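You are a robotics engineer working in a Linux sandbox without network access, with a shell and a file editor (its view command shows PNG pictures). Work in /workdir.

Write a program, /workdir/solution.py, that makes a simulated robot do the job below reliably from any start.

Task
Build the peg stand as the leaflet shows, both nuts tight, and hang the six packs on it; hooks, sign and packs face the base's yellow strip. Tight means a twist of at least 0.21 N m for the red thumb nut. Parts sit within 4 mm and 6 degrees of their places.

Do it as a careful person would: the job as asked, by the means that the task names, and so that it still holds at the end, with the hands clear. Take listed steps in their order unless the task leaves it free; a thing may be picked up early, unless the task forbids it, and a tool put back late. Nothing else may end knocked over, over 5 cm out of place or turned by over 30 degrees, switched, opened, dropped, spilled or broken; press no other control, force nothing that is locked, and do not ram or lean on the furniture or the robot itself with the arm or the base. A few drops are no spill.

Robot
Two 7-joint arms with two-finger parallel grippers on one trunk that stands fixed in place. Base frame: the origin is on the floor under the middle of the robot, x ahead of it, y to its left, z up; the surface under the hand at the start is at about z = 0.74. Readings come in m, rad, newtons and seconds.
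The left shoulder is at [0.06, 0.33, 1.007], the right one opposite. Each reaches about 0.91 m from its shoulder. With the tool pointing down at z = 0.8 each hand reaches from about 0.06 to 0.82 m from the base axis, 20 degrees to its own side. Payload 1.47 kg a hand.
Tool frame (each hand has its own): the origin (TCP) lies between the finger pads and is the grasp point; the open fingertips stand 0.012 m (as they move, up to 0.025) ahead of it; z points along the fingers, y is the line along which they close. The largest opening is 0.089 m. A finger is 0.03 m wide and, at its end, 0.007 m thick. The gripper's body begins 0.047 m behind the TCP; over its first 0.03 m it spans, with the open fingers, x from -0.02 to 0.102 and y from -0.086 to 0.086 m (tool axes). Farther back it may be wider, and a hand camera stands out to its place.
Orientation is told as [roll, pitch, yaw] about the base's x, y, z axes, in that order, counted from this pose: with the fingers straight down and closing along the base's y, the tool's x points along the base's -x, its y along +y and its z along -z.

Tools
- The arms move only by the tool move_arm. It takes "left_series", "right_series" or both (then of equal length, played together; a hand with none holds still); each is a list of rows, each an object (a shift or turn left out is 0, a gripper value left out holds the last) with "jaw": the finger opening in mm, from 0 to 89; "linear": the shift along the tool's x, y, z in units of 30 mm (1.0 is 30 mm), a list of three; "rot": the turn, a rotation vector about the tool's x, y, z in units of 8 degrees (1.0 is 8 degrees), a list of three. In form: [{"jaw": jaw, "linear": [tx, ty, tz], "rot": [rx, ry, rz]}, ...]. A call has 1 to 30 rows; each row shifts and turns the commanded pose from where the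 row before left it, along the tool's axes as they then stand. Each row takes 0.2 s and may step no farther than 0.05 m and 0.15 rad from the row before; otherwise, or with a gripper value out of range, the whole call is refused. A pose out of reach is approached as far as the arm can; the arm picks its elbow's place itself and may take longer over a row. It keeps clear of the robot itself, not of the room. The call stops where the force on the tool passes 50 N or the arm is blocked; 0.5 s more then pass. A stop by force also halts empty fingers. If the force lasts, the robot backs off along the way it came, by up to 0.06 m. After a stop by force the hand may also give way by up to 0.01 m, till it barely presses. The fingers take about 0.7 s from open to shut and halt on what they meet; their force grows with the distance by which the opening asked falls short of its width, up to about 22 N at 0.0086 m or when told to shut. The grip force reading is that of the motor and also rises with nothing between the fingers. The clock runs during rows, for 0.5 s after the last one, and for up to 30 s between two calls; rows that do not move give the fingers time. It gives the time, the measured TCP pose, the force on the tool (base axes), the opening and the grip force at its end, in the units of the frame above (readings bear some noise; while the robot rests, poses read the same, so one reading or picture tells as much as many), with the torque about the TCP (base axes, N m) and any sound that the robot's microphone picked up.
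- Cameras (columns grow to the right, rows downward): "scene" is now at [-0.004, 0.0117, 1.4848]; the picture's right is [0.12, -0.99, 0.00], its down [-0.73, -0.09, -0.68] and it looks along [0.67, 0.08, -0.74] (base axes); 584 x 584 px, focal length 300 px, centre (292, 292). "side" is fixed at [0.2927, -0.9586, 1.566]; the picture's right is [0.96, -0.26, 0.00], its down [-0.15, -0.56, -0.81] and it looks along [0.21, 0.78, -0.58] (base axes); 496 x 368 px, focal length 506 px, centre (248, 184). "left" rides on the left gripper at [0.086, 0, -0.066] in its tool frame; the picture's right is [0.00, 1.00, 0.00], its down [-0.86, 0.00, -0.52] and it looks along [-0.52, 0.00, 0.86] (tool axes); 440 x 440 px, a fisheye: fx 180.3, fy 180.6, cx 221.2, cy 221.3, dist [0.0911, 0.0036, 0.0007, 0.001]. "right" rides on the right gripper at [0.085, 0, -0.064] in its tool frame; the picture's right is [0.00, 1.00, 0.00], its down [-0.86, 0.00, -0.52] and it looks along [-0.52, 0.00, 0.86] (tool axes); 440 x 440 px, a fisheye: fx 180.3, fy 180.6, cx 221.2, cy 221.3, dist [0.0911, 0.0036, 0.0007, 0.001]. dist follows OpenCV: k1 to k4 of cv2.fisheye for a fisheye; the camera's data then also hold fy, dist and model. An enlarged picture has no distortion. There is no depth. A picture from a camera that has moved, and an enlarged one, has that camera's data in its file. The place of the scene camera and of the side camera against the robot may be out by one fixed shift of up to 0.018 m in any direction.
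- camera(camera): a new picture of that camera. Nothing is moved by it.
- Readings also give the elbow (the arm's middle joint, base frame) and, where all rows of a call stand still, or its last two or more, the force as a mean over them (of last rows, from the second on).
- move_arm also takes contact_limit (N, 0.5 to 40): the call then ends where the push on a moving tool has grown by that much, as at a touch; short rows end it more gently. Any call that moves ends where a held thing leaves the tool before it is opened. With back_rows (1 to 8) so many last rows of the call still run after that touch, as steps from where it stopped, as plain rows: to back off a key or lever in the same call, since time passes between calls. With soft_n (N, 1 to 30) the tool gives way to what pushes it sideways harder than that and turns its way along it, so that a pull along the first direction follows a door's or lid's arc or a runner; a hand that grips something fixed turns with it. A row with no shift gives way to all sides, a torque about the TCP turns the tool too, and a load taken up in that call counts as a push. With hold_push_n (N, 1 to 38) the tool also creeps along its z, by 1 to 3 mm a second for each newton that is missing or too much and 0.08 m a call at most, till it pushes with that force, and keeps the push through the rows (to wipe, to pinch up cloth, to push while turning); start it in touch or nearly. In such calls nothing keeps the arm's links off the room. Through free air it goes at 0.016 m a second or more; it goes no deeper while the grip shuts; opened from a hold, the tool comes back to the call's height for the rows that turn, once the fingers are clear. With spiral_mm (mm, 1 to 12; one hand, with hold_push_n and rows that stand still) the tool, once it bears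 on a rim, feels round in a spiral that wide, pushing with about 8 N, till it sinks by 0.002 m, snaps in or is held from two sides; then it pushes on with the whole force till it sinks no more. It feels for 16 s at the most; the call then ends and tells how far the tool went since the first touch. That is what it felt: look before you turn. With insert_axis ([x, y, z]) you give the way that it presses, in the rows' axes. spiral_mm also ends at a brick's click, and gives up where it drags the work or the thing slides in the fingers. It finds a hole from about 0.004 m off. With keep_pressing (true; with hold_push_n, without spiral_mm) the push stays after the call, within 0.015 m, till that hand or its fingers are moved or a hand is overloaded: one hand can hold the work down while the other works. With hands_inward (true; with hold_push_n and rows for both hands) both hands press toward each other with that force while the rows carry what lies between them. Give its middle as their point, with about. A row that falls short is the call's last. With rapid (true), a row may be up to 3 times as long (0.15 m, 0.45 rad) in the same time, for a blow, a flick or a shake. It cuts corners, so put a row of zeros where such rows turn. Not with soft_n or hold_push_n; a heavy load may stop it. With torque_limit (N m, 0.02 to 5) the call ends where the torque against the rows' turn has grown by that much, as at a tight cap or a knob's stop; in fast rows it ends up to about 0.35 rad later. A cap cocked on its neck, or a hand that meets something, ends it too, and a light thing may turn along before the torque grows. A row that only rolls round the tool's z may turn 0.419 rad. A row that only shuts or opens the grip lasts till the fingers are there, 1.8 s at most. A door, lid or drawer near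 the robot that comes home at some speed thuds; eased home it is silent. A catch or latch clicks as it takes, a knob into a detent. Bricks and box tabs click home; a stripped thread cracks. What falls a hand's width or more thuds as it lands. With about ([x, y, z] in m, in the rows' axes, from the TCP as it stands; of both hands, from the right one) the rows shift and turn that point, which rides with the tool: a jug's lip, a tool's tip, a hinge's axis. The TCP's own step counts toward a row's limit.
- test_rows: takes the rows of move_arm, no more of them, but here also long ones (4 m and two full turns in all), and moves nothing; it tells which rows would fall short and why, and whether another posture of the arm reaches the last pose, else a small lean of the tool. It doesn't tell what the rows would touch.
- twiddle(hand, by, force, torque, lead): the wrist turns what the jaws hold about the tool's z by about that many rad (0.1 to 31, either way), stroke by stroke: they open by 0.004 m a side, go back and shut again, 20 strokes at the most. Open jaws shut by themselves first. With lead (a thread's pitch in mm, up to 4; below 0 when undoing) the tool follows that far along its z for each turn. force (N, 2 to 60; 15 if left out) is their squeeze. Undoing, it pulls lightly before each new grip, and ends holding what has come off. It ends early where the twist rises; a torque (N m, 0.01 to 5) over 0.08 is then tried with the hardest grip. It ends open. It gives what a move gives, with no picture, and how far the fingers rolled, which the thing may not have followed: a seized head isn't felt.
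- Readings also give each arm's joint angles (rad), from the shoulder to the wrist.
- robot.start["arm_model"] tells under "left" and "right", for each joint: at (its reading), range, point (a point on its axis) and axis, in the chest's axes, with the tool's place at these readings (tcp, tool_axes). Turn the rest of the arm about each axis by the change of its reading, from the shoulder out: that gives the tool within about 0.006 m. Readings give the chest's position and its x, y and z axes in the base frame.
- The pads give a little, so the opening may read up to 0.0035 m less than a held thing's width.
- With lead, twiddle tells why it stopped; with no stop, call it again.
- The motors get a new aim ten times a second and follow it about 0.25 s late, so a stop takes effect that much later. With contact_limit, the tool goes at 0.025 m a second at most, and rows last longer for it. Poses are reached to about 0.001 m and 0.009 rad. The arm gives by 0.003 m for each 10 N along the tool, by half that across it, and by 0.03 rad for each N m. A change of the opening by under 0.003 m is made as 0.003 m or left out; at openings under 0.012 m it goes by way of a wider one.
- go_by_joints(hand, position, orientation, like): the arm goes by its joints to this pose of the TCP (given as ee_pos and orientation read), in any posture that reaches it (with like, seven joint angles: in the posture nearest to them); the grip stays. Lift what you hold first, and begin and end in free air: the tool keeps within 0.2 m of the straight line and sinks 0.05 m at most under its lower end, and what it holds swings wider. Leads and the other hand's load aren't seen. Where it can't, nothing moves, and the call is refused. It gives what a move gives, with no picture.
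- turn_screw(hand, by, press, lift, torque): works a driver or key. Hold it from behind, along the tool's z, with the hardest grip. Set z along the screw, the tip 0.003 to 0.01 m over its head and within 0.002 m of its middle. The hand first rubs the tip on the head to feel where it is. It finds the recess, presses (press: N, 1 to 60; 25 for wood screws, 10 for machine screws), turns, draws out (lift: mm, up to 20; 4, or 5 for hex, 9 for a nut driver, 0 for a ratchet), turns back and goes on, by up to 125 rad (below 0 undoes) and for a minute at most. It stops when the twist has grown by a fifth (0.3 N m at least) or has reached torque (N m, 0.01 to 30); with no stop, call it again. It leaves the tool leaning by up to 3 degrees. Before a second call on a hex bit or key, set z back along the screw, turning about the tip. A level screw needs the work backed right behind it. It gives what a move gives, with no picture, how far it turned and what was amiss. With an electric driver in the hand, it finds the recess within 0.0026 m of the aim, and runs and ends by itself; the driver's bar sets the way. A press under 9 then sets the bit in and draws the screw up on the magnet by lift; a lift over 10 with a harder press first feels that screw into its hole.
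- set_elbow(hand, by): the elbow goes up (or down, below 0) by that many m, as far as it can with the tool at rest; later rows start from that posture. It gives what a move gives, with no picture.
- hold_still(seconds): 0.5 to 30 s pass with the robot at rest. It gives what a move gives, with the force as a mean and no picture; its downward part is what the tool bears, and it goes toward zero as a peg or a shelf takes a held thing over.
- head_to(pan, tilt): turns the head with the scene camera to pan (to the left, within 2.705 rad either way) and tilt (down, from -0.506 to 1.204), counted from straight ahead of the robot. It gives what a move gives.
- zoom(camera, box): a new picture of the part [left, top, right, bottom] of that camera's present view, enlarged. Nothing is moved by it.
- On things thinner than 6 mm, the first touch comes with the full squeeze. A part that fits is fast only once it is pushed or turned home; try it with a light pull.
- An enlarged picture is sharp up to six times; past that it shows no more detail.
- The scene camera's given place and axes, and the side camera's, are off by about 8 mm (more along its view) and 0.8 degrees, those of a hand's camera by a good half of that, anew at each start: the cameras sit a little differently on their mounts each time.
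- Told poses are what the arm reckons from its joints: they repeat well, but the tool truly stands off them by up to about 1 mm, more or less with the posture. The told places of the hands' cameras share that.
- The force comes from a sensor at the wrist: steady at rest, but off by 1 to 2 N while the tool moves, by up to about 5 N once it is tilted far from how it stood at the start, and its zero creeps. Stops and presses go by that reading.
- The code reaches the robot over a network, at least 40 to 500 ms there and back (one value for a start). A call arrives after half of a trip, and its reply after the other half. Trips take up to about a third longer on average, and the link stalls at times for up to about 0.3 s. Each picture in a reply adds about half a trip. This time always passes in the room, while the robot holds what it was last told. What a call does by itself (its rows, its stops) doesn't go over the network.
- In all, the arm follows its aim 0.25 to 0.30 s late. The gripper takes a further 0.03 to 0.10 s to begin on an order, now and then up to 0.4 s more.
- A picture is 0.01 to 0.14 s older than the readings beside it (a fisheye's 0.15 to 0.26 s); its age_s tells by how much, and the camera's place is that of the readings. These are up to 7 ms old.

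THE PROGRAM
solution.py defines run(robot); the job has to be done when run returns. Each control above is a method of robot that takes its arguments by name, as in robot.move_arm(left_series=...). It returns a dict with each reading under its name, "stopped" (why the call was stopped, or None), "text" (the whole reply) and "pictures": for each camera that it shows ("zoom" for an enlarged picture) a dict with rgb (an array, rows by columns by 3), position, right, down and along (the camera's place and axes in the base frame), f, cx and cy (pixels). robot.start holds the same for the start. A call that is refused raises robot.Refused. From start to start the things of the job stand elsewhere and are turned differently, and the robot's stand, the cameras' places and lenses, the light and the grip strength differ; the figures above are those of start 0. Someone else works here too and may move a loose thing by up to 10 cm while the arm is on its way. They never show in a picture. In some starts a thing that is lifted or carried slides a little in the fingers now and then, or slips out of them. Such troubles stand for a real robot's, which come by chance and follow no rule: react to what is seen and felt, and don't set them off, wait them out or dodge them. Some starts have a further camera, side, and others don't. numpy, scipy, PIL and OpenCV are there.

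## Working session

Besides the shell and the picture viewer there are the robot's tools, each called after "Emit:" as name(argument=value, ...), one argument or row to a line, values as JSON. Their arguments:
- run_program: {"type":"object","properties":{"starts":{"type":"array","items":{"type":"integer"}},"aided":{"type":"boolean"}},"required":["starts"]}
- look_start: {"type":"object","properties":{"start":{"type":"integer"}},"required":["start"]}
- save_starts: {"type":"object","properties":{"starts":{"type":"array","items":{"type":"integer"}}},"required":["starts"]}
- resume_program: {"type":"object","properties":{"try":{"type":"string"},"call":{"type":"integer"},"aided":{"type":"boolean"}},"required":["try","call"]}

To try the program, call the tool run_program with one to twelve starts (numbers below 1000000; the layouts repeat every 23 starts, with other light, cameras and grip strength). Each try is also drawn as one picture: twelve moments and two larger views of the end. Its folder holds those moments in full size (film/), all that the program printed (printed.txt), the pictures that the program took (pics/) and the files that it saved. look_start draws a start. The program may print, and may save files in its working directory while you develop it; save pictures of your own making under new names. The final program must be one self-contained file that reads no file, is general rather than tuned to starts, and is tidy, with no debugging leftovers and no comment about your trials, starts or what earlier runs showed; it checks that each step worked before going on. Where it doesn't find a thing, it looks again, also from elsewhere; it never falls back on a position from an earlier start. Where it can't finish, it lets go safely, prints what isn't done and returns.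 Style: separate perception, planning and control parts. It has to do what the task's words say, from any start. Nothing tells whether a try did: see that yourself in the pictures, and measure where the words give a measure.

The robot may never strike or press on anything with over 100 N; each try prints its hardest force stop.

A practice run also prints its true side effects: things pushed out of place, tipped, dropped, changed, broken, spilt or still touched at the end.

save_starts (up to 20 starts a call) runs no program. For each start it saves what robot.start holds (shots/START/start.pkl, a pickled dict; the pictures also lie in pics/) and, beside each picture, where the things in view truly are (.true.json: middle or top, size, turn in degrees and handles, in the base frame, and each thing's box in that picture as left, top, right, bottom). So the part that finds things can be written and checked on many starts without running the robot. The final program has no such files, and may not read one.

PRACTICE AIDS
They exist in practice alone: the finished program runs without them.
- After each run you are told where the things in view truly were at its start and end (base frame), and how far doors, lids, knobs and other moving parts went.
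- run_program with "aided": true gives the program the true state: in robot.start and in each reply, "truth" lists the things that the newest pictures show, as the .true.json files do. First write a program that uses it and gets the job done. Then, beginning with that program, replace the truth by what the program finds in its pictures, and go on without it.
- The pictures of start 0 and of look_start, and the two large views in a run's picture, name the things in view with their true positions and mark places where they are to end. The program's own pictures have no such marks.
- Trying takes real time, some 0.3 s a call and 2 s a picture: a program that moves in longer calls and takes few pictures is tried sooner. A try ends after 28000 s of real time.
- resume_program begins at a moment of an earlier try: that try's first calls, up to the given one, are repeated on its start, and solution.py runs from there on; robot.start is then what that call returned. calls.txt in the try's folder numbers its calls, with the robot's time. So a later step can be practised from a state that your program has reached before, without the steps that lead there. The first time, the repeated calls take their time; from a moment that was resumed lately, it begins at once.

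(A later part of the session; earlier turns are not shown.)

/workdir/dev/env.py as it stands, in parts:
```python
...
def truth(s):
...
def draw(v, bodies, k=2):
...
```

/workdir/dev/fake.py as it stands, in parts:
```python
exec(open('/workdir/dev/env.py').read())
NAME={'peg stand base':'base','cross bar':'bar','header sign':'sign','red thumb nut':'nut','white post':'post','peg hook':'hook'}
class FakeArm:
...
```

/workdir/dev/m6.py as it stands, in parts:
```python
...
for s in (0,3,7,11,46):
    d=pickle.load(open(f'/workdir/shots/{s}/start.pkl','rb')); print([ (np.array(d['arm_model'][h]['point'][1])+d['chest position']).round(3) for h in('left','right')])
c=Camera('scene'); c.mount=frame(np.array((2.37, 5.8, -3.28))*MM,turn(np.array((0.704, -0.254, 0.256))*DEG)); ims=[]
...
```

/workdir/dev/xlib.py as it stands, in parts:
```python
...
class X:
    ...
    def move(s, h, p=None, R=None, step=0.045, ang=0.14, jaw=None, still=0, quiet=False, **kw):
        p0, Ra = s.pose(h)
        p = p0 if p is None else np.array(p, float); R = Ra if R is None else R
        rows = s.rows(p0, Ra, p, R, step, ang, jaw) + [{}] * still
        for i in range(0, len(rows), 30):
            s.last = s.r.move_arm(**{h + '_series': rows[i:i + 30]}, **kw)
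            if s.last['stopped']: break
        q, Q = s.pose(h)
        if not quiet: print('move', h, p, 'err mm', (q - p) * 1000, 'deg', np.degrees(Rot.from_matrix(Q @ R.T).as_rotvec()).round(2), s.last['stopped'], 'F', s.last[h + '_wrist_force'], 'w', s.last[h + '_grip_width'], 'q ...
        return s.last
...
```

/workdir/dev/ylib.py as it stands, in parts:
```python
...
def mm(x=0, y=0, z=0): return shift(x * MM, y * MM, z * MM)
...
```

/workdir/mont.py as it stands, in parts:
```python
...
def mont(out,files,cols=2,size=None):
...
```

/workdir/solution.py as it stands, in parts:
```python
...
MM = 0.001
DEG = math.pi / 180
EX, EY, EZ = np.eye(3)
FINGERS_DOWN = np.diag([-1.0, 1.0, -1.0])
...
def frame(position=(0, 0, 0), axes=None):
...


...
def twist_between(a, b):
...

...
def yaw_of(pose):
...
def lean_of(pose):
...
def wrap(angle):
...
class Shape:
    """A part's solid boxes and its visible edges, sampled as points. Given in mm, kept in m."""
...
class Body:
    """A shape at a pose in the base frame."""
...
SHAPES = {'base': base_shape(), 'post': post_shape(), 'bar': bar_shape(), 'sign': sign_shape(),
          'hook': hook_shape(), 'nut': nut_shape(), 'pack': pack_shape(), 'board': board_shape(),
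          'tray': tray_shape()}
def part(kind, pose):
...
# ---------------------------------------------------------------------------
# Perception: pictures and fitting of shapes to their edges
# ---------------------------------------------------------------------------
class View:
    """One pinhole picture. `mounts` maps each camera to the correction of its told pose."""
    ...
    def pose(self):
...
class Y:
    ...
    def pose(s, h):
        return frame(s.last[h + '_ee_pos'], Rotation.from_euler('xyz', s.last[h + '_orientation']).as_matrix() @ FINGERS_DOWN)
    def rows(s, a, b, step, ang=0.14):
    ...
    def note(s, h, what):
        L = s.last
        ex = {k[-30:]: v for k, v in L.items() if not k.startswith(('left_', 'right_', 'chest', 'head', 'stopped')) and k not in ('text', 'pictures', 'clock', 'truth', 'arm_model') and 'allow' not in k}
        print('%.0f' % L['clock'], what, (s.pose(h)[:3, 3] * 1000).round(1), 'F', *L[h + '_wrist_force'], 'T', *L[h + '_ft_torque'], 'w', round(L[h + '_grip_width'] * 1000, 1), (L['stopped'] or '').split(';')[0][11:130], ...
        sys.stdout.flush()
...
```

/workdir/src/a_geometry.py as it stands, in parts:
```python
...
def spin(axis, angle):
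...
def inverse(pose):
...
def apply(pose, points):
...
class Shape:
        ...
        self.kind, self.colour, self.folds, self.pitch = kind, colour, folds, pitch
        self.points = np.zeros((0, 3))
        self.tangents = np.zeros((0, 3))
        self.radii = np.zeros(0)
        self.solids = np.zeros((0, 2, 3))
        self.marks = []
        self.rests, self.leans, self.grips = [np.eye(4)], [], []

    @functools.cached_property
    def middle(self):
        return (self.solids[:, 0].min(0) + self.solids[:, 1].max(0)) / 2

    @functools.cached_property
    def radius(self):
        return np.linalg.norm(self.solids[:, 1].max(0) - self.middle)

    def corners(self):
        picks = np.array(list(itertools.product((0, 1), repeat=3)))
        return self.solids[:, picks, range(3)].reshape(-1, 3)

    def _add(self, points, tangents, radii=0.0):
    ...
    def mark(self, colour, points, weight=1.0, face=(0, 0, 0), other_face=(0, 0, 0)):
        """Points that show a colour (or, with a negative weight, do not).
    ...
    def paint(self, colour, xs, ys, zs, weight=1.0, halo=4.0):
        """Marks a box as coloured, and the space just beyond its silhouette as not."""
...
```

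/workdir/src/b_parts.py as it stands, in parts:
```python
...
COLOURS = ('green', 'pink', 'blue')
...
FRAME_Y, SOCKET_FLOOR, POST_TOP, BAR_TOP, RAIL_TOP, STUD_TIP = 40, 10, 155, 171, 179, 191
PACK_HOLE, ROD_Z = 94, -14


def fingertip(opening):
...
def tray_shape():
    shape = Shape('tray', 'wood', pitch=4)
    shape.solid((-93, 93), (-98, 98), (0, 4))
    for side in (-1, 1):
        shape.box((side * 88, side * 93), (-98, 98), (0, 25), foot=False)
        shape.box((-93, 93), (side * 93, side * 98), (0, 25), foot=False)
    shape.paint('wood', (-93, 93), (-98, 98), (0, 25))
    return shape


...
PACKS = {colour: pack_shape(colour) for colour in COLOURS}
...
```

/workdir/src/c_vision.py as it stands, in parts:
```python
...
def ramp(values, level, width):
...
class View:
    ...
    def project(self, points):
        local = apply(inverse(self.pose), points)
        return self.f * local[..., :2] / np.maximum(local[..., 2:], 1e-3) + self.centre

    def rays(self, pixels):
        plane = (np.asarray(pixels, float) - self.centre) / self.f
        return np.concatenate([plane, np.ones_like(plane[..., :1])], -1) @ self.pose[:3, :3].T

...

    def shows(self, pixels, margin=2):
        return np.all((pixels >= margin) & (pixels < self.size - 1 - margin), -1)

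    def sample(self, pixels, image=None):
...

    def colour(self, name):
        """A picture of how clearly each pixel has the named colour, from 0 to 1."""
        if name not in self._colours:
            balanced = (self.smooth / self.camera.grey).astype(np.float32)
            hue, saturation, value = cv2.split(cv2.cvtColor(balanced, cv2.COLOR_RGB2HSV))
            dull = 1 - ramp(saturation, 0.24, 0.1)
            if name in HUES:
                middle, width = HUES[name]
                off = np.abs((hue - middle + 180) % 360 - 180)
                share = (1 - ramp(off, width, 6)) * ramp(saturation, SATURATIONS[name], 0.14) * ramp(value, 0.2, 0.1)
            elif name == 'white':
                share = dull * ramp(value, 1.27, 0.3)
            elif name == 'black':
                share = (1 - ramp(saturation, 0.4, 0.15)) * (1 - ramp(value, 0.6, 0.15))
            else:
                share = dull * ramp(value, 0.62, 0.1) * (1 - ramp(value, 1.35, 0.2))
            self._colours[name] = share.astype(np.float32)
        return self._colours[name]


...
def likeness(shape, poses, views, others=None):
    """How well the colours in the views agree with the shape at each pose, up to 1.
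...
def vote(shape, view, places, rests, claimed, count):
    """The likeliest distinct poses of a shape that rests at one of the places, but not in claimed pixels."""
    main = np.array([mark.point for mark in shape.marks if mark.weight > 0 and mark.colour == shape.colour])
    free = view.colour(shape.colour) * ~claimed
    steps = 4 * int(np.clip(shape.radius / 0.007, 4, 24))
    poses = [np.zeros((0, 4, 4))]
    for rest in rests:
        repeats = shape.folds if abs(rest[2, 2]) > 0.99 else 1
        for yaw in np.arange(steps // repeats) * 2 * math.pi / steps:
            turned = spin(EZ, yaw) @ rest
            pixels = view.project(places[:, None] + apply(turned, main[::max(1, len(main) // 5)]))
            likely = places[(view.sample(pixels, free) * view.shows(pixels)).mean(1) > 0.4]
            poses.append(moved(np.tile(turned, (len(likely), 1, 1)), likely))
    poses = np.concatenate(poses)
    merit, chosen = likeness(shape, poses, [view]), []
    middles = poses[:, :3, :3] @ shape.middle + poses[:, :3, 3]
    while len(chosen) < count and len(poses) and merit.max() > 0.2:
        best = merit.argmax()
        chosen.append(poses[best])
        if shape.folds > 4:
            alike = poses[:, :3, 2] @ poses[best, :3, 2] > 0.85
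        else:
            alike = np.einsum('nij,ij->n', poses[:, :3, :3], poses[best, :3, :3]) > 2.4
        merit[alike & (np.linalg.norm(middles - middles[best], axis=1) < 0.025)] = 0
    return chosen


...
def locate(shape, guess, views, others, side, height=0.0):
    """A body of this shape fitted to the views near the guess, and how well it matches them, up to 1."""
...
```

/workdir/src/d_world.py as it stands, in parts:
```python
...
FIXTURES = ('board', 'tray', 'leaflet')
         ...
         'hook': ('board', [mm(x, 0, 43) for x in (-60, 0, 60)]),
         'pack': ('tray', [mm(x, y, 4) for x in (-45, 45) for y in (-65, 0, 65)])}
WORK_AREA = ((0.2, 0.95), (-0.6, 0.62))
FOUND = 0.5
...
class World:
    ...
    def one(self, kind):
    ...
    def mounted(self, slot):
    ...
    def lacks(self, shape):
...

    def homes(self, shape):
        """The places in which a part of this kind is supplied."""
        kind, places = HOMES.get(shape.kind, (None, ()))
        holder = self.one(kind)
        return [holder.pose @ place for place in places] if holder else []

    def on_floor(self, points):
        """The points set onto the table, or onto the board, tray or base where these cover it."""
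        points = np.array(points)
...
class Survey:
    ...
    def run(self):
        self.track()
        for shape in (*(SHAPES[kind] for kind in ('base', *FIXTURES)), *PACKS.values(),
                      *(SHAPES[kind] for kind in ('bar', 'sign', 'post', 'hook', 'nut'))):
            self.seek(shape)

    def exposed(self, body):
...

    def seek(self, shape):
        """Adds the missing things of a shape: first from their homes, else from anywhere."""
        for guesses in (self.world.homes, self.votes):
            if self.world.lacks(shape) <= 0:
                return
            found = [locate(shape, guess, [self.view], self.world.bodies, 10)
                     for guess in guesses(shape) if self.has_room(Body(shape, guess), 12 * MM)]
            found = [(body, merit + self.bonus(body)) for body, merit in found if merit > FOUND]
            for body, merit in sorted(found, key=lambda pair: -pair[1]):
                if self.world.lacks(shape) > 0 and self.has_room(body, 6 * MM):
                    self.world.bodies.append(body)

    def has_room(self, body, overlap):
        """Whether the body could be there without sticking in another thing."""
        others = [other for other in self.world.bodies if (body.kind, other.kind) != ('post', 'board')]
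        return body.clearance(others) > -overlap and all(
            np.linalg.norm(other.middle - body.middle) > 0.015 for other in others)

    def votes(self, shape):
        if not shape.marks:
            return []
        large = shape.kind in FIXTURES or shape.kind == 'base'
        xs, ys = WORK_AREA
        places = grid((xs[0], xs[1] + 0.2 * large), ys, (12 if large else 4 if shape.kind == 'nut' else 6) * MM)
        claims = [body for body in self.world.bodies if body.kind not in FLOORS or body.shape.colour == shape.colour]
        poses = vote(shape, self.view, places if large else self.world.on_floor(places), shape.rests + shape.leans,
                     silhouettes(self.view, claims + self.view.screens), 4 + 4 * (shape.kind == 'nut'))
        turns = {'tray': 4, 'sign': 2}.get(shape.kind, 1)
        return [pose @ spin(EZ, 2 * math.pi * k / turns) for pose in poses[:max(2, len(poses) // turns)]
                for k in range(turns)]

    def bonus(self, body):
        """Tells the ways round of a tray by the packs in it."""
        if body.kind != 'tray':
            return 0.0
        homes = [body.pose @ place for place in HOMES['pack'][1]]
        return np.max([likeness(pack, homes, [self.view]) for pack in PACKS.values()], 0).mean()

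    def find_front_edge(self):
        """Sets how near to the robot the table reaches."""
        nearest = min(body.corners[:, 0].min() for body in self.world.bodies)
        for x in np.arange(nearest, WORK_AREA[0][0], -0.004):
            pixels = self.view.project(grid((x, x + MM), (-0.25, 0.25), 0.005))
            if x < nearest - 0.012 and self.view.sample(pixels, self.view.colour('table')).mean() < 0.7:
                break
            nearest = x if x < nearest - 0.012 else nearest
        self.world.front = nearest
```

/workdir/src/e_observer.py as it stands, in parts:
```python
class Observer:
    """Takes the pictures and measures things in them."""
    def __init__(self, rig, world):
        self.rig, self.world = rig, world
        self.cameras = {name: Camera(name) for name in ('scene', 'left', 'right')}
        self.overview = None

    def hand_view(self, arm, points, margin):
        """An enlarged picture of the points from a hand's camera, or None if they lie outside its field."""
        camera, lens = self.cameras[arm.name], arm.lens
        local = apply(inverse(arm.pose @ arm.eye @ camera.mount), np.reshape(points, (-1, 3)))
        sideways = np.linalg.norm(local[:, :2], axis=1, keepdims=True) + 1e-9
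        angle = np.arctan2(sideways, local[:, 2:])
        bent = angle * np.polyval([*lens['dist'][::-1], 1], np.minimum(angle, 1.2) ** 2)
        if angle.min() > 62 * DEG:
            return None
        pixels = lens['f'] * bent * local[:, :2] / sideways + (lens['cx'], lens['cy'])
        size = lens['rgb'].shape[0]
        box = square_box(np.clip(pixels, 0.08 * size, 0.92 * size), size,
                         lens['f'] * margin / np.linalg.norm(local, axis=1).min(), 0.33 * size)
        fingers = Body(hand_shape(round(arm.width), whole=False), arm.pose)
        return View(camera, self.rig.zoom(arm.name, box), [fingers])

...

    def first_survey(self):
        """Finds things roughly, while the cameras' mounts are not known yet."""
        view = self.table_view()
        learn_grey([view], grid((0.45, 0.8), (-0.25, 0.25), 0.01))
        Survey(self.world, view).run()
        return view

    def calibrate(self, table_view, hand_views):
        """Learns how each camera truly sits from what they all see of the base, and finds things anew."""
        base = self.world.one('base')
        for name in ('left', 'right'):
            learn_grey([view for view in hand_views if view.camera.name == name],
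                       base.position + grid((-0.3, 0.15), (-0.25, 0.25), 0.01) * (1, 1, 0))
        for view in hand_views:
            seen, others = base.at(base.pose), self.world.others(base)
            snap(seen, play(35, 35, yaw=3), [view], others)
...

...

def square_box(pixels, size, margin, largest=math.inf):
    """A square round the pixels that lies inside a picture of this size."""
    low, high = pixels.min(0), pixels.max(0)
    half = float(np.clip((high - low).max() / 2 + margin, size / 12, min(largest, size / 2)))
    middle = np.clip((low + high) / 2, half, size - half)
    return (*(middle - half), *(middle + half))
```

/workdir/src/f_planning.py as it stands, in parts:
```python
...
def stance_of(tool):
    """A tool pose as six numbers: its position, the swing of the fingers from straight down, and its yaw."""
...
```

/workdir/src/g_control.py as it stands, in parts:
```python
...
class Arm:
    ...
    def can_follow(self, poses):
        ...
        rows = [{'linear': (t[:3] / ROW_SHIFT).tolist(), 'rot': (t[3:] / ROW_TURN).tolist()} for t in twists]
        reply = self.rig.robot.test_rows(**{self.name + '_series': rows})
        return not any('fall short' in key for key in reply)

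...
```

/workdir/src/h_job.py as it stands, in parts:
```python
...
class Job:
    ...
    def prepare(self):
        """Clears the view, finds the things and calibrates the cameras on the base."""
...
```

```bash
cd /workdir && cat > dev/spy.py <<'E'


# ===== dev only =====
import sys, pickle, time, traceback
np.set_printoptions(precision=1, suppress=True, linewidth=200)
_NAME = {'peg stand base': 'base', 'cross bar': 'bar', 'header sign': 'sign', 'red thumb nut': 'nut', 'white post': 'post', 'peg hook': 'hook'}
def _key(shape): return shape.colour if shape.kind == 'pack' else shape.kind
def _show(p): return '%s y%.0f l%.0f' % ((p[:3, 3] * 1000).round(1), yaw_of(p) / DEG, lean_of(p) / DEG)
def _tool(p): s = stance_of(p); return '%s y%.0f t%.0f' % ((p[:3, 3] * 1000).round(1), s[5] / DEG, np.hypot(s[3], s[4]) / DEG)
def _pack(p): return {**p, 'rgb': (cv2.imencode('.png', p['rgb'])[1])}
def snapshot(job):
    w = job.world
    return dict(bodies=[(_key(b.shape), b.pose.copy(), STEPS.index(b.slot) if b.slot else None) for b in w.bodies], front=w.front,
                cams={n: (c.mount, c.grey) for n, c in job.observer.cameras.items()},
                readings={k: v for k, v in job.rig.readings.items() if k not in ('pictures', 'text', 'truth')},
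                held={a.name: (w.bodies.index(a.held), [g is a.grip for g in a.held.shape.grips].index(True), a.offset) for a in job.rig.arms if a.held in w.bodies})
def restore(job, s):
    w = job.world; w.bodies = []; w.front = s['front']
    for k, p, i in s['bodies']:
        b = Body(SHAPES.get(k) or PACKS[k], p); b.slot = STEPS[i] if i else None; w.bodies.append(b)
    for n, (m, g) in s['cams'].items(): job.observer.cameras[n].mount, job.observer.cameras[n].grey = m, g
    for a in job.rig.arms:
        a.held = None
        if a.name in s['held']:
            i, g, o = s['held'][a.name]; a.held = w.bodies[i]; a.grip = a.held.shape.grips[g]; a.offset = o
class Spy:
    def __init__(s, robot):
        s.r, s.start, s.Refused, s.n, s.pics, s.truth, s.job, s.clock = robot, robot.start, robot.Refused, 0, [], [], None, 0
    def __getattr__(s, name):
        def call(**kw):
            s.n += 1; r = getattr(s.r, name)(**kw); s.clock = r.get('clock', s.clock)
            if name in ('zoom', 'camera'):
                s.pics.append(_pack(list(r['pictures'].values())[-1])); t = r.get('truth') or []
                if isinstance(t, dict): t = t.get('things', [])
                s.truth = list(t) + [u for u in s.truth if all(u['name'] != v['name'] or np.linalg.norm(np.subtract(u['centre'], v['centre'])) > .01 for v in t)]
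            elif name == 'test_rows':
                if any('fall short' in k for k in r): print('   #%d test_rows:' % s.n, r['text'][:230].replace('\n', ' '))
            else:
                for h in ('left', 'right'):
                    if h + '_series' in kw or kw.get('hand') == h:
                        P = frame(r[h + '_ee_pos'], Rotation.from_euler('xyz', r[h + '_orientation']).as_matrix() @ FINGERS_DOWN); rows = kw.get(h + '_series', [])
                        o = ' '.join('%s=%s' % (k[:5], v) for k, v in kw.items() if not k.endswith(('series', 'axis', 'hand')))
                        ex = ' '.join('%s=%s' % (k[-12:], v) for k, v in r.items() if 'rolled' in k or 'since' in k)
                        print('   #%d %.0fs %s %s%s %s %s F%s w%.1f j7=%.1f %s %s' % (s.n, s.clock, h[0].upper(), len(rows) or name, ' jaw%.0f' % rows[0]['jaw'] if rows and 'jaw' in rows[0] else '', o, _tool(P), np.array(r[h + '_wrist_force']), r[h + '_grip_width'] * 1000, r[h + '_joint angles'][6], (r['stopped'] or '').split(';')[0].replace('stopped in ', '').replace('the force on the tool changed by as much as was asked', 'TOUCH').replace(' (%s hand)' % h, '')[:90], ex))
            return r
        return call
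    def err(s, b):
        ts = [t for t in s.truth if _NAME.get(t['name'], t['name'].split()[0]) == _key(b.shape)]
        if not ts: return ''
        t = min(ts, key=lambda t: np.linalg.norm(b.middle - t['centre'])); f = b.shape.folds
        return '%s e%s a%.0f t%.0f/%s' % (_key(b.shape), (b.middle - t['centre']) * 1000, wrap((yaw_of(b.pose) - t['yaw'] * DEG) * f) / f / DEG, lean_of(b.pose) / DEG, t['tilt'])
def spied(robot):
    sys.stdout = open('log.txt', 'w', buffering=1); spy = Spy(robot); job = spy.job = Job(spy)
    pickle.dump({**{k: v for k, v in robot.start.items() if k != 'pictures'}, 'pictures': {k: _pack(p) for k, p in robot.start.get('pictures', {}).items()}}, open('start.pkl', 'wb'))
    def describe(a):
        if isinstance(a, Arm): return ('arm', a.name)
        if isinstance(a, Slot): return ('slot', STEPS.index(a))
        if isinstance(a, Body): return ('body', job.world.bodies.index(a)) if a in job.world.bodies else None
        if isinstance(a, View): return ('view', a.camera.name, _pack(a.picture), [(b.shape.solids, b.pose) for b in a.screens])
        if isinstance(a, list): return ('list', [describe(x) for x in a])
        return ('raw', a)
    init = View.__init__
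    def keep(v, c, p, sc=()): init(v, c, p, sc); v.picture = p
    View.__init__ = keep
    def watch(name):
        f = getattr(job.observer, name)
        def g(*args):
            rec = dict(method=name, args=[describe(a) for a in args], before=snapshot(job)); n = spy.n; spy.pics = []; spy.truth = spy.truth if name == 'calibrate' else []; t0 = time.process_time(); out = 'MISHAP'
            rec['overview'] = _pack(job.observer.overview.picture) if job.observer.overview else None
            try: out = f(*args); return out
            finally:
                rec.update(pics=spy.pics, truth=spy.truth, after=snapshot(job)); pickle.dump(rec, open('o%04d_%s.pkl' % (n, name), 'wb'))
                bs = [a for a in args if isinstance(a, Body)] + [a.held for a in args if isinstance(a, Arm) and a.held] + [job.world.mounted(h) for a in args if isinstance(a, Slot) and name == 'align' for h in a.hosts]
                lack = [_key(sh) for sh in [*SHAPES.values(), *PACKS.values()] if job.world.lacks(sh) > 0]
                if name in ('survey', 'calibrate'): bs = [b for b in job.world.bodies if spy.err(b) and not b.slot and min(np.linalg.norm(b.middle - t['centre']) for t in spy.truth) > .005]
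                print(' o%04d %s %.1fs %s %s %s' % (n, name, time.process_time() - t0, '' if isinstance(out, (np.ndarray, View)) or out is None else out, 'lack %s' % lack if lack else '', '; '.join(spy.err(b) or _key(b.shape) + _show(b.pose) for b in bs if b)))
        setattr(job.observer, name, g)
    for name in ('first_survey', 'calibrate', 'survey', 'search', 'inspect', 'align', 'confirm', 'recheck', 'verify'):
        if hasattr(job.observer, name): watch(name)
    pick, advance = job.handler.pick, job.advance
    def pick2(hop): print(' HOP', hop.arm.name, _key(hop.part.shape), _show(hop.source), '->', _show(hop.target), 'final' if hop.final else 'relay', 'grip', _tool(hop.grip.pose)); return pick(hop)
    def advance2(slot): print('== %s  #%d %.0fs cpu %.0fs' % (slot.name, spy.n, spy.clock, time.process_time())); pickle.dump(snapshot(job), open('s%04d.pkl' % spy.n, 'wb')); return advance(slot)
    job.handler.pick, job.advance = pick2, advance2
    return spy, job
_run, _Job = run, Job
def run(robot):
    global Job
    t0 = time.time(); spy, job = spied(robot); Job = lambda robot: job
    try: experiment(spy, job) if 'experiment' in globals() else _run(spy)
    except Exception: print(traceback.format_exc()); print('CRASH', traceback.format_exc()[-300:], file=sys.__stdout__)
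    finally: Job = _Job
    print('END #%d %.0fs cpu %.0fs real %.0fs' % (spy.n, spy.clock, time.process_time(), time.time() - t0))
E
cat > dev/replay.py <<'E'
exec(open('/workdir/dev/env.py').read())
exec(open('/workdir/dev/spy.py').read().split('_run, _Job')[0])
def _un(p): return {**p,'rgb':cv2.imdecode(p['rgb'],1)}
class Replay:
    def __init__(s,start,pics): s.start,s.pics=start,list(pics)
    def zoom(s,**k): return {'pictures':{'zoom':_un(s.pics.pop(0))}}
    def camera(s,camera): return {'pictures':{camera:_un(s.pics.pop(0))}}
def rundir(n): return _g.glob('/workdir/runs/%03d_*'%int(n))[0]
def load(run,n,state='before'):
    d=rundir(run); f=_g.glob(d+'/o%04d_*.pkl'%n)[0] if isinstance(n,int) else sorted(_g.glob(d+'/o*_%s.pkl'%n))[0]
    rec=pickle.load(open(f,'rb')); st=pickle.load(open(d+'/start.pkl','rb')); st['pictures']={k:_un(p) for k,p in st['pictures'].items()}
    job=Job(Replay(st,rec['pics'])); job.rig.readings.update(rec[state]['readings']); restore(job,rec[state])
    if rec['overview']: job.observer.overview=View(job.observer.cameras['scene'],_un(rec['overview']))
    def un(a):
        if a[0]=='arm': return job.rig.arms[a[1]=='right']
        if a[0]=='slot': return STEPS[a[1]]
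        if a[0]=='body': return job.world.bodies[a[1]]
        if a[0]=='list': return [un(x) for x in a[1]]
        if a[0]=='view':
            sc=[]
            for so,p in a[3]: sh=Shape('limb'); sh.solids=so; sc.append(Body(sh,p))
            return View(job.observer.cameras[a[1]],_un(a[2]),sc)
        return a[1]
    job.views=[]
    for m in ('hand_view','scene_view','table_view'):
        def w(*a,f=getattr(job.observer,m),**k):
            v=f(*a,**k); job.views+=[v] if v else []; return v
        setattr(job.observer,m,w)
    job.args=[un(a) for a in rec['args']] if state=='before' else []; job.rec=rec; job.spy=Spy.__new__(Spy); job.spy.truth=rec['truth']
    job.redo=lambda: getattr(job.observer,rec['method'])(*job.args)
    return job
def state(run,n):
    d=rundir(run); s=pickle.load(open(d+'/s%04d.pkl'%n,'rb')); st=pickle.load(open(d+'/start.pkl','rb')); st['pictures']={k:_un(p) for k,p in st['pictures'].items()}
    job=Job(Replay(st,[])); job.rig.readings.update(s['readings']); restore(job,s); return job
if __name__=='__main__' and sys.argv[0].endswith('replay.py'):
    ims=[]
    for n in sys.argv[2:]:
        job=load(sys.argv[1],int(n))
        try: print(job.rec['method'], type(job.redo()))
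        except Mishap as m: print('mishap',m)
        ims+=[draw(v,job.world.bodies,1.4 if v.size[0]<500 else 1.06) for v in job.views]
    mont('/tmp/a.png',ims,3 if ims[0].shape[1]<700 else 1)
E
cat > build.sh <<'E'
#!/bin/bash
# ./build.sh final | dev | <experiment file>
cd /workdir; cat src/*.py > solution.py
if [ "$1" != final ]; then cat dev/spy.py >> solution.py; [ "$1" != dev ] && cat "$1" >> solution.py; fi
python3 -m py_compile solution.py && rm -rf __pycache__; wc -l solution.py
E
chmod +x build.sh; cat > dev/x_prep.py <<'E'
def experiment(spy, job):
    job.prepare()
    for n, c in job.observer.cameras.items(): print(n, twist_between(UP, c.mount) * (1000, 1000, 1000, 57.3, 57.3, 57.3), c.grey)
    print('front', job.world.front)
E
./build.sh dev/x_prep.py
```

```text
2035 solution.py
```

Emit:
run_program(
  starts=[0],
  aided=true,
)

```text
start 0: the program ran to its end; ended at 64 s after 32 calls; force stops 0; side effects: none; picture: runs/016_start0/film.png
truly, at the start (base frame, m): peg stand base middle [0.657, 0.067, 0.762], turned -90.0 degrees; white post middle [0.789, 0.428, 0.842], turned -92.0 degrees; white post middle [0.785, 0.338, 0.842], turned -92.0 degrees; cross bar middle [0.499, 0.082, 0.748], turned -96.0 degrees; header sign middle [0.786, 0.082, 0.766], turned -87.0 degrees; peg hook middle [0.679, 0.447, 0.775], turned -92.0 degrees; green hand wipes pack middle [0.578, -0.246, 0.798], turned -64.0 degrees; green hand wipes pack middle [0.733, -0.274, 0.798], turned -69.0 degrees; peg hook middle [0.677, 0.387, 0.775], turned -92.0 degrees; pink face wipes pack middle [0.615, -0.328, 0.798], turned -64.0 degrees; pink face wipes pack middle [0.637, -0.219, 0.798], turned -69.0 degrees; peg hook middle [0.675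, 0.327, 0.775], turned -92.0 degrees; blue lens wipes pack middle [0.696, -0.192, 0.798], turned -64.0 degrees; blue lens wipes pack middle [0.674, -0.301, 0.798], turned -69.0 degrees; red thumb nut middle [0.594, 0.279, 0.748], turned -105.0 degrees; red thumb nut middle [0.48, 0.487, 0.748], turned 41.0 degrees
truly, at the end (base frame, m): peg stand base middle [0.657, 0.067, 0.762], turned -90.0 degrees; white post middle [0.789, 0.428, 0.842], turned -92.0 degrees; white post middle [0.785, 0.338, 0.842], turned -92.0 degrees; cross bar middle [0.499, 0.082, 0.748], turned -96.0 degrees; header sign middle [0.786, 0.082, 0.766], turned -87.0 degrees; peg hook middle [0.679, 0.447, 0.775], turned -92.0 degrees; green hand wipes pack middle [0.578, -0.246, 0.798], turned -64.0 degrees; green hand wipes pack middle [0.733, -0.274, 0.798], turned -69.0 degrees; peg hook middle [0.677, 0.387, 0.775], turned -92.0 degrees; pink face wipes pack middle [0.615, -0.328, 0.798], turned -64.0 degrees; pink face wipes pack middle [0.637, -0.219, 0.798], turned -69.0 degrees; peg hook middle [0.675, 0.327, 0.775], turned -92.0 degrees; blue lens wipes pack middle [0.696, -0.192, 0.798], turned -64.0 degrees; blue lens wipes pack middle [0.674, -0.301, 0.798], turned -69.0 degrees; red thumb nut middle [0.594, 0.279, 0.748], turned -105.0 degrees; red thumb nut middle [0.48, 0.487, 0.748], turned 41.0 degrees
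```

```bash
cd /workdir && wc -l src/*.py | tr '\n' ' '; cat runs/016*/log.txt | cut -c1-400
```

```text
  274 src/a_geometry.py   244 src/b_parts.py   342 src/c_vision.py   160 src/d_world.py   150 src/e_observer.py   354 src/f_planning.py   146 src/g_control.py   269 src/h_job.py  1939 total    #3 4s R 11  [ 339.7 -530.  1070.4] y-76 t0 F[ 0.3 -0.3  0.1] w88.7 j7=-1.8  
   #5 8s L 12  [ 339.7  529.8 1069.6] y76 t0 F[0.3 0.1 0. ] w88.7 j7=-2.1  
 o0005 first_survey 20.0s  lack ['post', 'tray', 'pink'] 
   #10 32s L 17  [588.   50.3 941.9] y15 t0 F[-0.1  0.   0.3] w88.7 j7=-2.4  
   #13 36s L 12  [651.8  20.  939.2] y110 t0 F[-0.1  0.3 -0.3] w88.7 j7=-0.9  
   #16 41s L 18  [681.9 138.1 939.5] y-110 t0 F[0.3 0.1 0. ] w88.7 j7=1.3  
   #19 45s L 16  [ 340.6  529.1 1071.5] y-57 t0 F[ 0.3 -0.1 -0.1] w88.7 j7=2.1  
   #21 50s R 20  [586.1  83.6 941. ] y-15 t0 F[ 0.3 -0.4  0. ] w88.7 j7=-2.4  
   #24 54s R 12  [606.7  54.1 940.2] y-110 t0 F[ 0.4  0.3 -0.4] w88.7 j7=-0.9  
   #27 58s R 17  [653.2 -20.4 940.2] y110 t0 F[-0.1  0.  -0.2] w88.7 j7=1.4  
   #30 59s L 1  [ 339.7  530.4 1069.7] y-57 t0 F[ 0.1 -0.1  0.1] w88.7 j7=2.1  
   #32 64s R 18  [ 339.8 -530.7 1068.4] y47 t0 F[ 0.4  0.3 -0.2] w88.7 j7=1.2  
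 o0032 calibrate 46.7s True lack ['post', 'tray'] green e[ 3.5 -1.9 -4. ] a1 t0/0; green e[ 38.  -11.4 -47. ] a-49 t91/0; pink e[ 3.9 -1.7 -4. ] a0 t0/0; pink e[ 4.1 -2.4 -4.1] a0 t0/0; blue e[ 4.9 -2.3 -4. ] a1 t0/0; blue e[ -44.9 -239.9  -30. ] a37 t90/0
scene [ 4.9  3.1 -3.9  0.1 -0.2 -0.1] [155.4 153.6 152.1]
left [-1.9  4.4  2.1 -0.1  0.2  0. ] [137.1 139.5 143. ]
right [ -6.7   4.4 -14.    0.2  -0.1  -0.3] [142.  137.8 135.9]
front 0.40040470318448707
END #32 64s cpu 68s real 121s
```

```bash
cd /workdir && cat > dev/t2.py <<'E'
exec(open('/workdir/dev/replay.py').read())
import cProfile, pstats
job=load(16,'calibrate'); pr=cProfile.Profile(); pr.enable(); job.redo(); pr.disable()
pstats.Stats(pr).sort_stats('cumtime').print_stats(16)
v=job.args[0]; im=draw(v,job.world.bodies,1.5)
hs=[cv2.resize(draw(h,job.world.bodies,1),(292,292),interpolation=cv2.INTER_AREA) for h in job.args[1]]
cv2.imwrite('/tmp/a.png',np.vstack([im,np.hstack(hs)]))
E
python3 dev/t2.py | cut -c1-150 | tail -22
```

```text
   Ordered by: cumulative time
   List reduced from 271 to 16 due to restriction <16>

   ncalls  tottime  percall  cumtime  percall filename:lineno(function)
        1    0.000    0.000   58.609   58.609 <string>:30(<lambda>)
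        1    0.004    0.004   58.609   58.609 /workdir/src/e_observer.py:54(calibrate)
        2    0.000    0.000   55.191   27.596 /workdir/src/d_world.py:88(run)
       24    0.006    0.000   55.008    2.292 /workdir/src/d_world.py:114(seek)
       20    0.001    0.000   47.100    2.355 /workdir/src/d_world.py:132(votes)
       20    5.428    0.271   47.004    2.350 /workdir/src/c_vision.py:298(vote)
     6395    8.926    0.001   19.342    0.003 /workdir/src/c_vision.py:45(project)
   126049   12.458    0.000   12.458    0.000 {method 'reduce' of 'numpy.ufunc' objects}
     4307    3.189    0.001   12.456    0.003 /workdir/src/c_vision.py:57(shows)
    46853   10.468    0.000   10.494    0.000 /workdir/src/a_geometry.py:61(apply)
      478    2.972    0.006   10.058    0.021 /workdir/src/c_vision.py:226(likeness)
      107    0.014    0.000    7.918    0.074 /workdir/src/c_vision.py:335(locate)
      119    2.154    0.018    6.928    0.058 /workdir/src/c_vision.py:257(snap)
     6858    0.170    0.000    6.158    0.001 /workdir/src/c_vision.py:60(sample)
```

View /tmp/a.png

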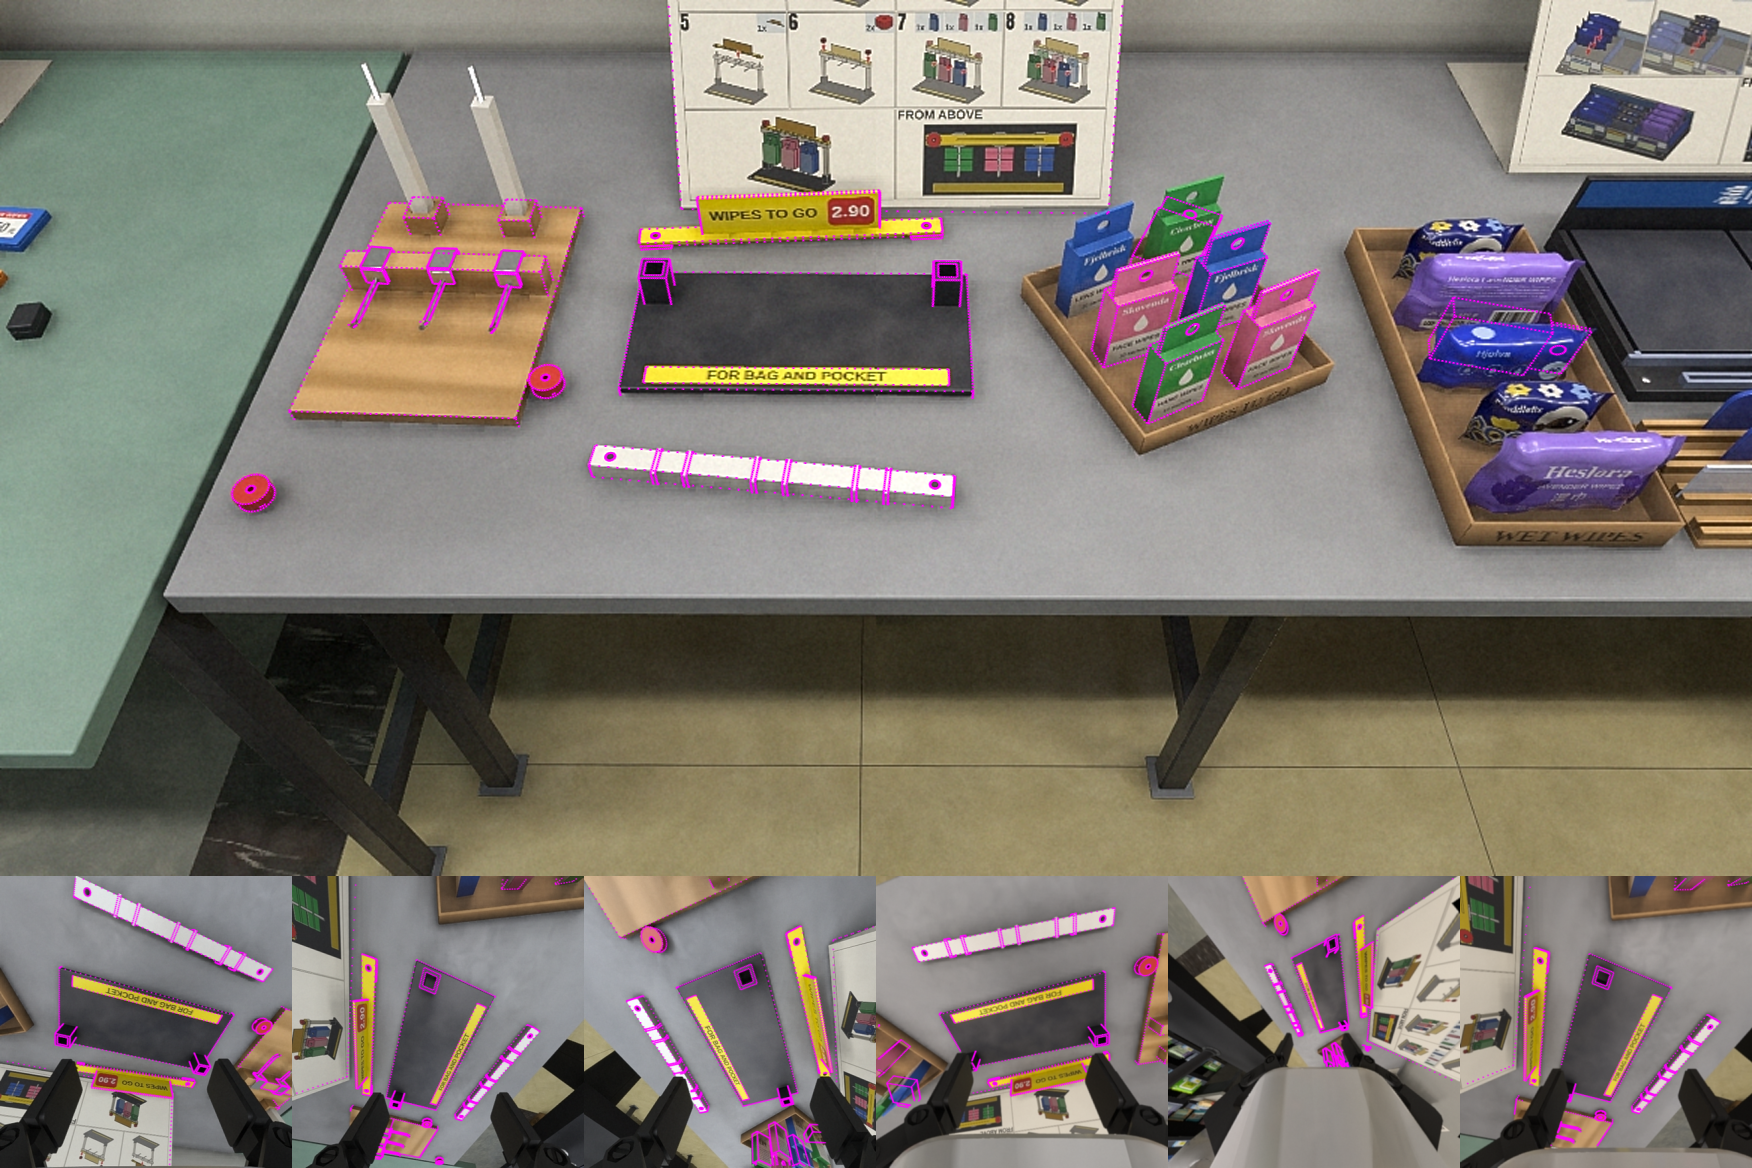

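```bash
cd /workdir && python3 - <<'E'
c=open('src/c_vision.py').read()
c=c.replace('''        local = apply(inverse(self.pose), points)
        return self.f * local[..., :2] / np.maximum(local[..., 2:], 1e-3) + self.centre
''','''        points = np.asarray(points)
        x, y, z = apply(inverse(self.pose), points.reshape(-1, 3)).T
        scale = self.f / np.maximum(z, 1e-3)
        return np.stack([x * scale + self.centre[0], y * scale + self.centre[1]], 1).reshape(*points.shape[:-1], 2)
''')
c=c.replace('''        return np.all((pixels >= margin) & (pixels < self.size - 1 - margin), -1)
''','''        (u, v), (right, bottom) = np.moveaxis(pixels, -1, 0), self.size - 1 - margin
        return (u >= margin) & (v >= margin) & (u < right) & (v < bottom)
''')
i=c.index('    def rays'); j=c.index('    def shows'); c=c[:i]+c[j:]
c=c.replace('''            balanced = (self.smooth / self.camera.grey).astype(np.float32)
            hue, saturation, value = cv2.split(cv2.cvtColor(balanced, cv2.COLOR_RGB2HSV))
''','''            hue, saturation, value = self.hsv
''').replace('''    def colour(self, name):''','''    @functools.cached_property
    def hsv(self):
        return cv2.split(cv2.cvtColor((self.smooth / self.camera.grey).astype(np.float32), cv2.COLOR_RGB2HSV))

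    def colour(self, name):''').replace('''            elif name == 'white':
                share = dull * ramp(value, 1.27, 0.3)''','''            elif name == 'goods':
                share = np.max([self.colour(colour) for colour in COLOURS], 0)
            elif name == 'white':
                share = dull * ramp(value, 1.17, 0.25)''')
c=c.replace('''    for rest in rests:
        repeats = shape.folds if abs(rest[2, 2]) > 0.99 else 1
        for yaw in np.arange(steps // repeats) * 2 * math.pi / steps:
            turned = spin(EZ, yaw) @ rest
            pixels = view.project(places[:, None] + apply(turned, main[::max(1, len(main) // 5)]))
            likely = places[(view.sample(pixels, free) * view.shows(pixels)).mean(1) > 0.4]
''','''    size = 1 + 2 * int(0.4 * np.ptp(main, axis=0).max() * view.f / np.linalg.norm(view.pose[:3, 3] - places.mean(0)))
    around = cv2.blur(free, (size, size))
    for rest in rests:
        repeats = shape.folds if abs(rest[2, 2]) > 0.99 else 1
        near = places[view.sample(view.project(places + apply(rest, main).mean(0) * EZ), around) > 0.03]
        for yaw in np.arange(steps // repeats) * 2 * math.pi / steps:
            turned = spin(EZ, yaw) @ rest
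            pixels = view.project(near[:, None] + apply(turned, main[np.linspace(0, len(main) - 1, 7).astype(int)]))
            likely = near[(view.sample(pixels, free) * view.shows(pixels)).mean(1) > 0.45]
''')
open('src/c_vision.py','w').write(c)
b=open('src/b_parts.py').read()
b=b.replace('''    shape = Shape('tray', 'wood', pitch=4)''','''    shape = Shape('tray', 'wood', folds=2, pitch=4)''')
b=b.replace('''    shape.paint('wood', (-93, 93), (-98, 98), (0, 25))
''','''        for along in np.linspace(-85, 85, 6):
            for x, y, face in ((side * 91, along, side * EX), (along, side * 96, side * EY)):
                shape.mark('wood', [(x, y, 19)], 1 / 24)
                shape.mark('wood', [(x, y, 29) + 6 * face], -1 / 24, face, EZ)
                shape.mark('wood', [(x, y, -4) + 6 * face], -1 / 24, face, -EZ)
    shape.mark('goods', [(x + side * 16, y, 90) for x, y in TRAY_PLACES for side in (-1, 1)], 0.6)
''')
b=b.replace('''PACK_HOLE, ROD_Z = 94, -14
''','''PACK_HOLE, ROD_Z = 94, -14
TRAY_PLACES = list(itertools.product((-45, 45), (-65, 0, 65)))
''')
open('src/b_parts.py','w').write(b)
d=open('src/d_world.py').read()
d=d.replace("[mm(x, y, 4) for x in (-45, 45) for y in (-65, 0, 65)]","[mm(x, y, 4) for x, y in TRAY_PLACES]")
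i=d.index('    def bonus'); j=d.index('    def find_front_edge'); d=d[:i]+d[j:]
d=d.replace('''            found = [(body, merit + self.bonus(body)) for body, merit in found if merit > FOUND]
''','').replace('''                if self.world.lacks(shape) > 0 and self.has_room(body, 6 * MM):''','''                if merit > FOUND and self.world.lacks(shape) > 0 and self.has_room(body, 6 * MM):''')
d=d.replace('''        turns = {'tray': 4, 'sign': 2}.get(shape.kind, 1)
        return [pose @ spin(EZ, 2 * math.pi * k / turns) for pose in poses[:max(2, len(poses) // turns)]
                for k in range(turns)]
''','''        return poses + [pose @ spin(EZ, math.pi) for pose in poses[:1] if shape.kind == 'sign']
''')
d=d.replace('''            found = [locate(shape, guess, [self.view], self.world.bodies, 10)
                     for guess in guesses(shape) if self.has_room(Body(shape, guess), 12 * MM)]''','''            found = [locate(shape, guess, [self.view], self.world.bodies, 10)
                     for guess in guesses(shape) if self.has_room(Body(shape, guess), 12 * MM)]''')
d=d.replace('''        holder = self.one(kind)
        return [holder.pose @ place for place in places] if holder else []
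''','''        holder = self.one(kind)
        if holder is None:
            return []
        return [holder.pose @ place @ spin(EZ, math.pi * k) for place in places for k in range(holder.shape.folds)]
''')
d=d.replace('''        """Adds the missing things of a shape: first from their homes, else from anywhere."""
        for guesses in (self.world.homes, self.votes):''','''        """Adds the missing things of a shape: first from their homes, else from anywhere."""
        for guesses in (self.homes, self.votes):''')
d=d.replace('''    def votes(self, shape):''','''    def homes(self, shape):
        homes = self.world.homes(shape)
        if shape.kind != 'pack':
            return homes
        return [home for home in homes if likeness(shape, home, [self.view], self.world.bodies)[0] > 0.2]

    def votes(self, shape):''')
d=d.replace('''        for shape in (*(SHAPES[kind] for kind in ('base', *FIXTURES)), *PACKS.values(),
                      *(SHAPES[kind] for kind in ('bar', 'sign', 'post', 'hook', 'nut'))):
            self.seek(shape)
''','''        for kind in ('base', *FIXTURES):
            self.seek(SHAPES[kind], self.votes)
        parts = [*PACKS.values(), *(SHAPES[kind] for kind in ('bar', 'sign', 'post', 'hook', 'nut'))]
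        for guesses, shape in itertools.product((self.homes, self.homes, self.votes), parts):
            self.seek(shape, guesses)
''')
i=d.index('    def seek'); j=d.index('    def has_room')
d=d[:i]+'''    def seek(self, shape, guesses):
        """Adds missing things of a shape from among the guessed poses."""
        if self.world.lacks(shape) > 0:
            found = [locate(shape, guess, [self.view], self.world.bodies, 10)
                     for guess in guesses(shape) if self.has_room(Body(shape, guess), 12 * MM)]
            for body, merit in sorted(found, key=lambda pair: -pair[1]):
                if merit > FOUND and self.world.lacks(shape) > 0 and self.has_room(body, 6 * MM):
                    self.world.bodies.append(body)

'''+d[j:]
open('src/d_world.py','w').write(d)
e=open('src/e_observer.py').read()
e=e.replace('''        box = square_box(np.clip(pixels, 0.08 * size, 0.92 * size), size,
                         lens['f'] * margin / np.linalg.norm(local, axis=1).min(), 0.33 * size)''','''        box = square_box(pixels, size, lens['f'] * margin / np.linalg.norm(local, axis=1).min(), 0.3 * size, 0.1 * size)''')
e=e.replace('''def square_box(pixels, size, margin, largest=math.inf):
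    """A square round the pixels that lies inside a picture of this size."""
    low, high = pixels.min(0), pixels.max(0)
    half = float(np.clip((high - low).max() / 2 + margin, size / 12, min(largest, size / 2)))
    middle = np.clip((low + high) / 2, half, size - half)''','''def square_box(pixels, size, margin, largest=math.inf, border=0.0):
    """A square round the pixels that lies inside the border of a picture of this size."""
    low, high = np.clip([pixels.min(0), pixels.max(0)], border, size - border)
    half = float(np.clip((high - low).max() / 2 + margin, size / 12, min(largest, size / 2 - border)))
    middle = np.clip((low + high) / 2, half + border, size - half - border)''')
open('src/e_observer.py','w').write(e)
E
python3 dev/t2.py | cut -c1-150 | tail -19 | head -12; cat > dev/x_prep.py <<'E'
Observer.calibrate = lambda *a: True
def experiment(spy, job):
    job.prepare()
E
./build.sh dev/x_prep.py
```

```text
   ncalls  tottime  percall  cumtime  percall filename:lineno(function)
        1    0.000    0.000   17.410   17.410 <string>:30(<lambda>)
        1    0.010    0.010   17.409   17.409 /workdir/src/e_observer.py:53(calibrate)
        2    0.000    0.000   12.443    6.222 /workdir/src/d_world.py:90(run)
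       56    0.001    0.000   12.137    0.217 /workdir/src/d_world.py:118(seek)
      102    2.093    0.021    6.338    0.062 /workdir/src/c_vision.py:257(snap)
       12    0.000    0.000    6.299    0.525 /workdir/src/d_world.py:139(votes)
       12    0.798    0.067    6.229    0.519 /workdir/src/c_vision.py:298(vote)
       90    0.009    0.000    5.917    0.066 /workdir/src/c_vision.py:338(locate)
      474    1.331    0.003    4.803    0.010 /workdir/src/c_vision.py:226(likeness)
       99    1.128    0.011    4.326    0.044 /workdir/src/c_vision.py:180(fit)
     4667    0.558    0.000    3.208    0.001 /workdir/src/c_vision.py:45(project)
2040 solution.py
```

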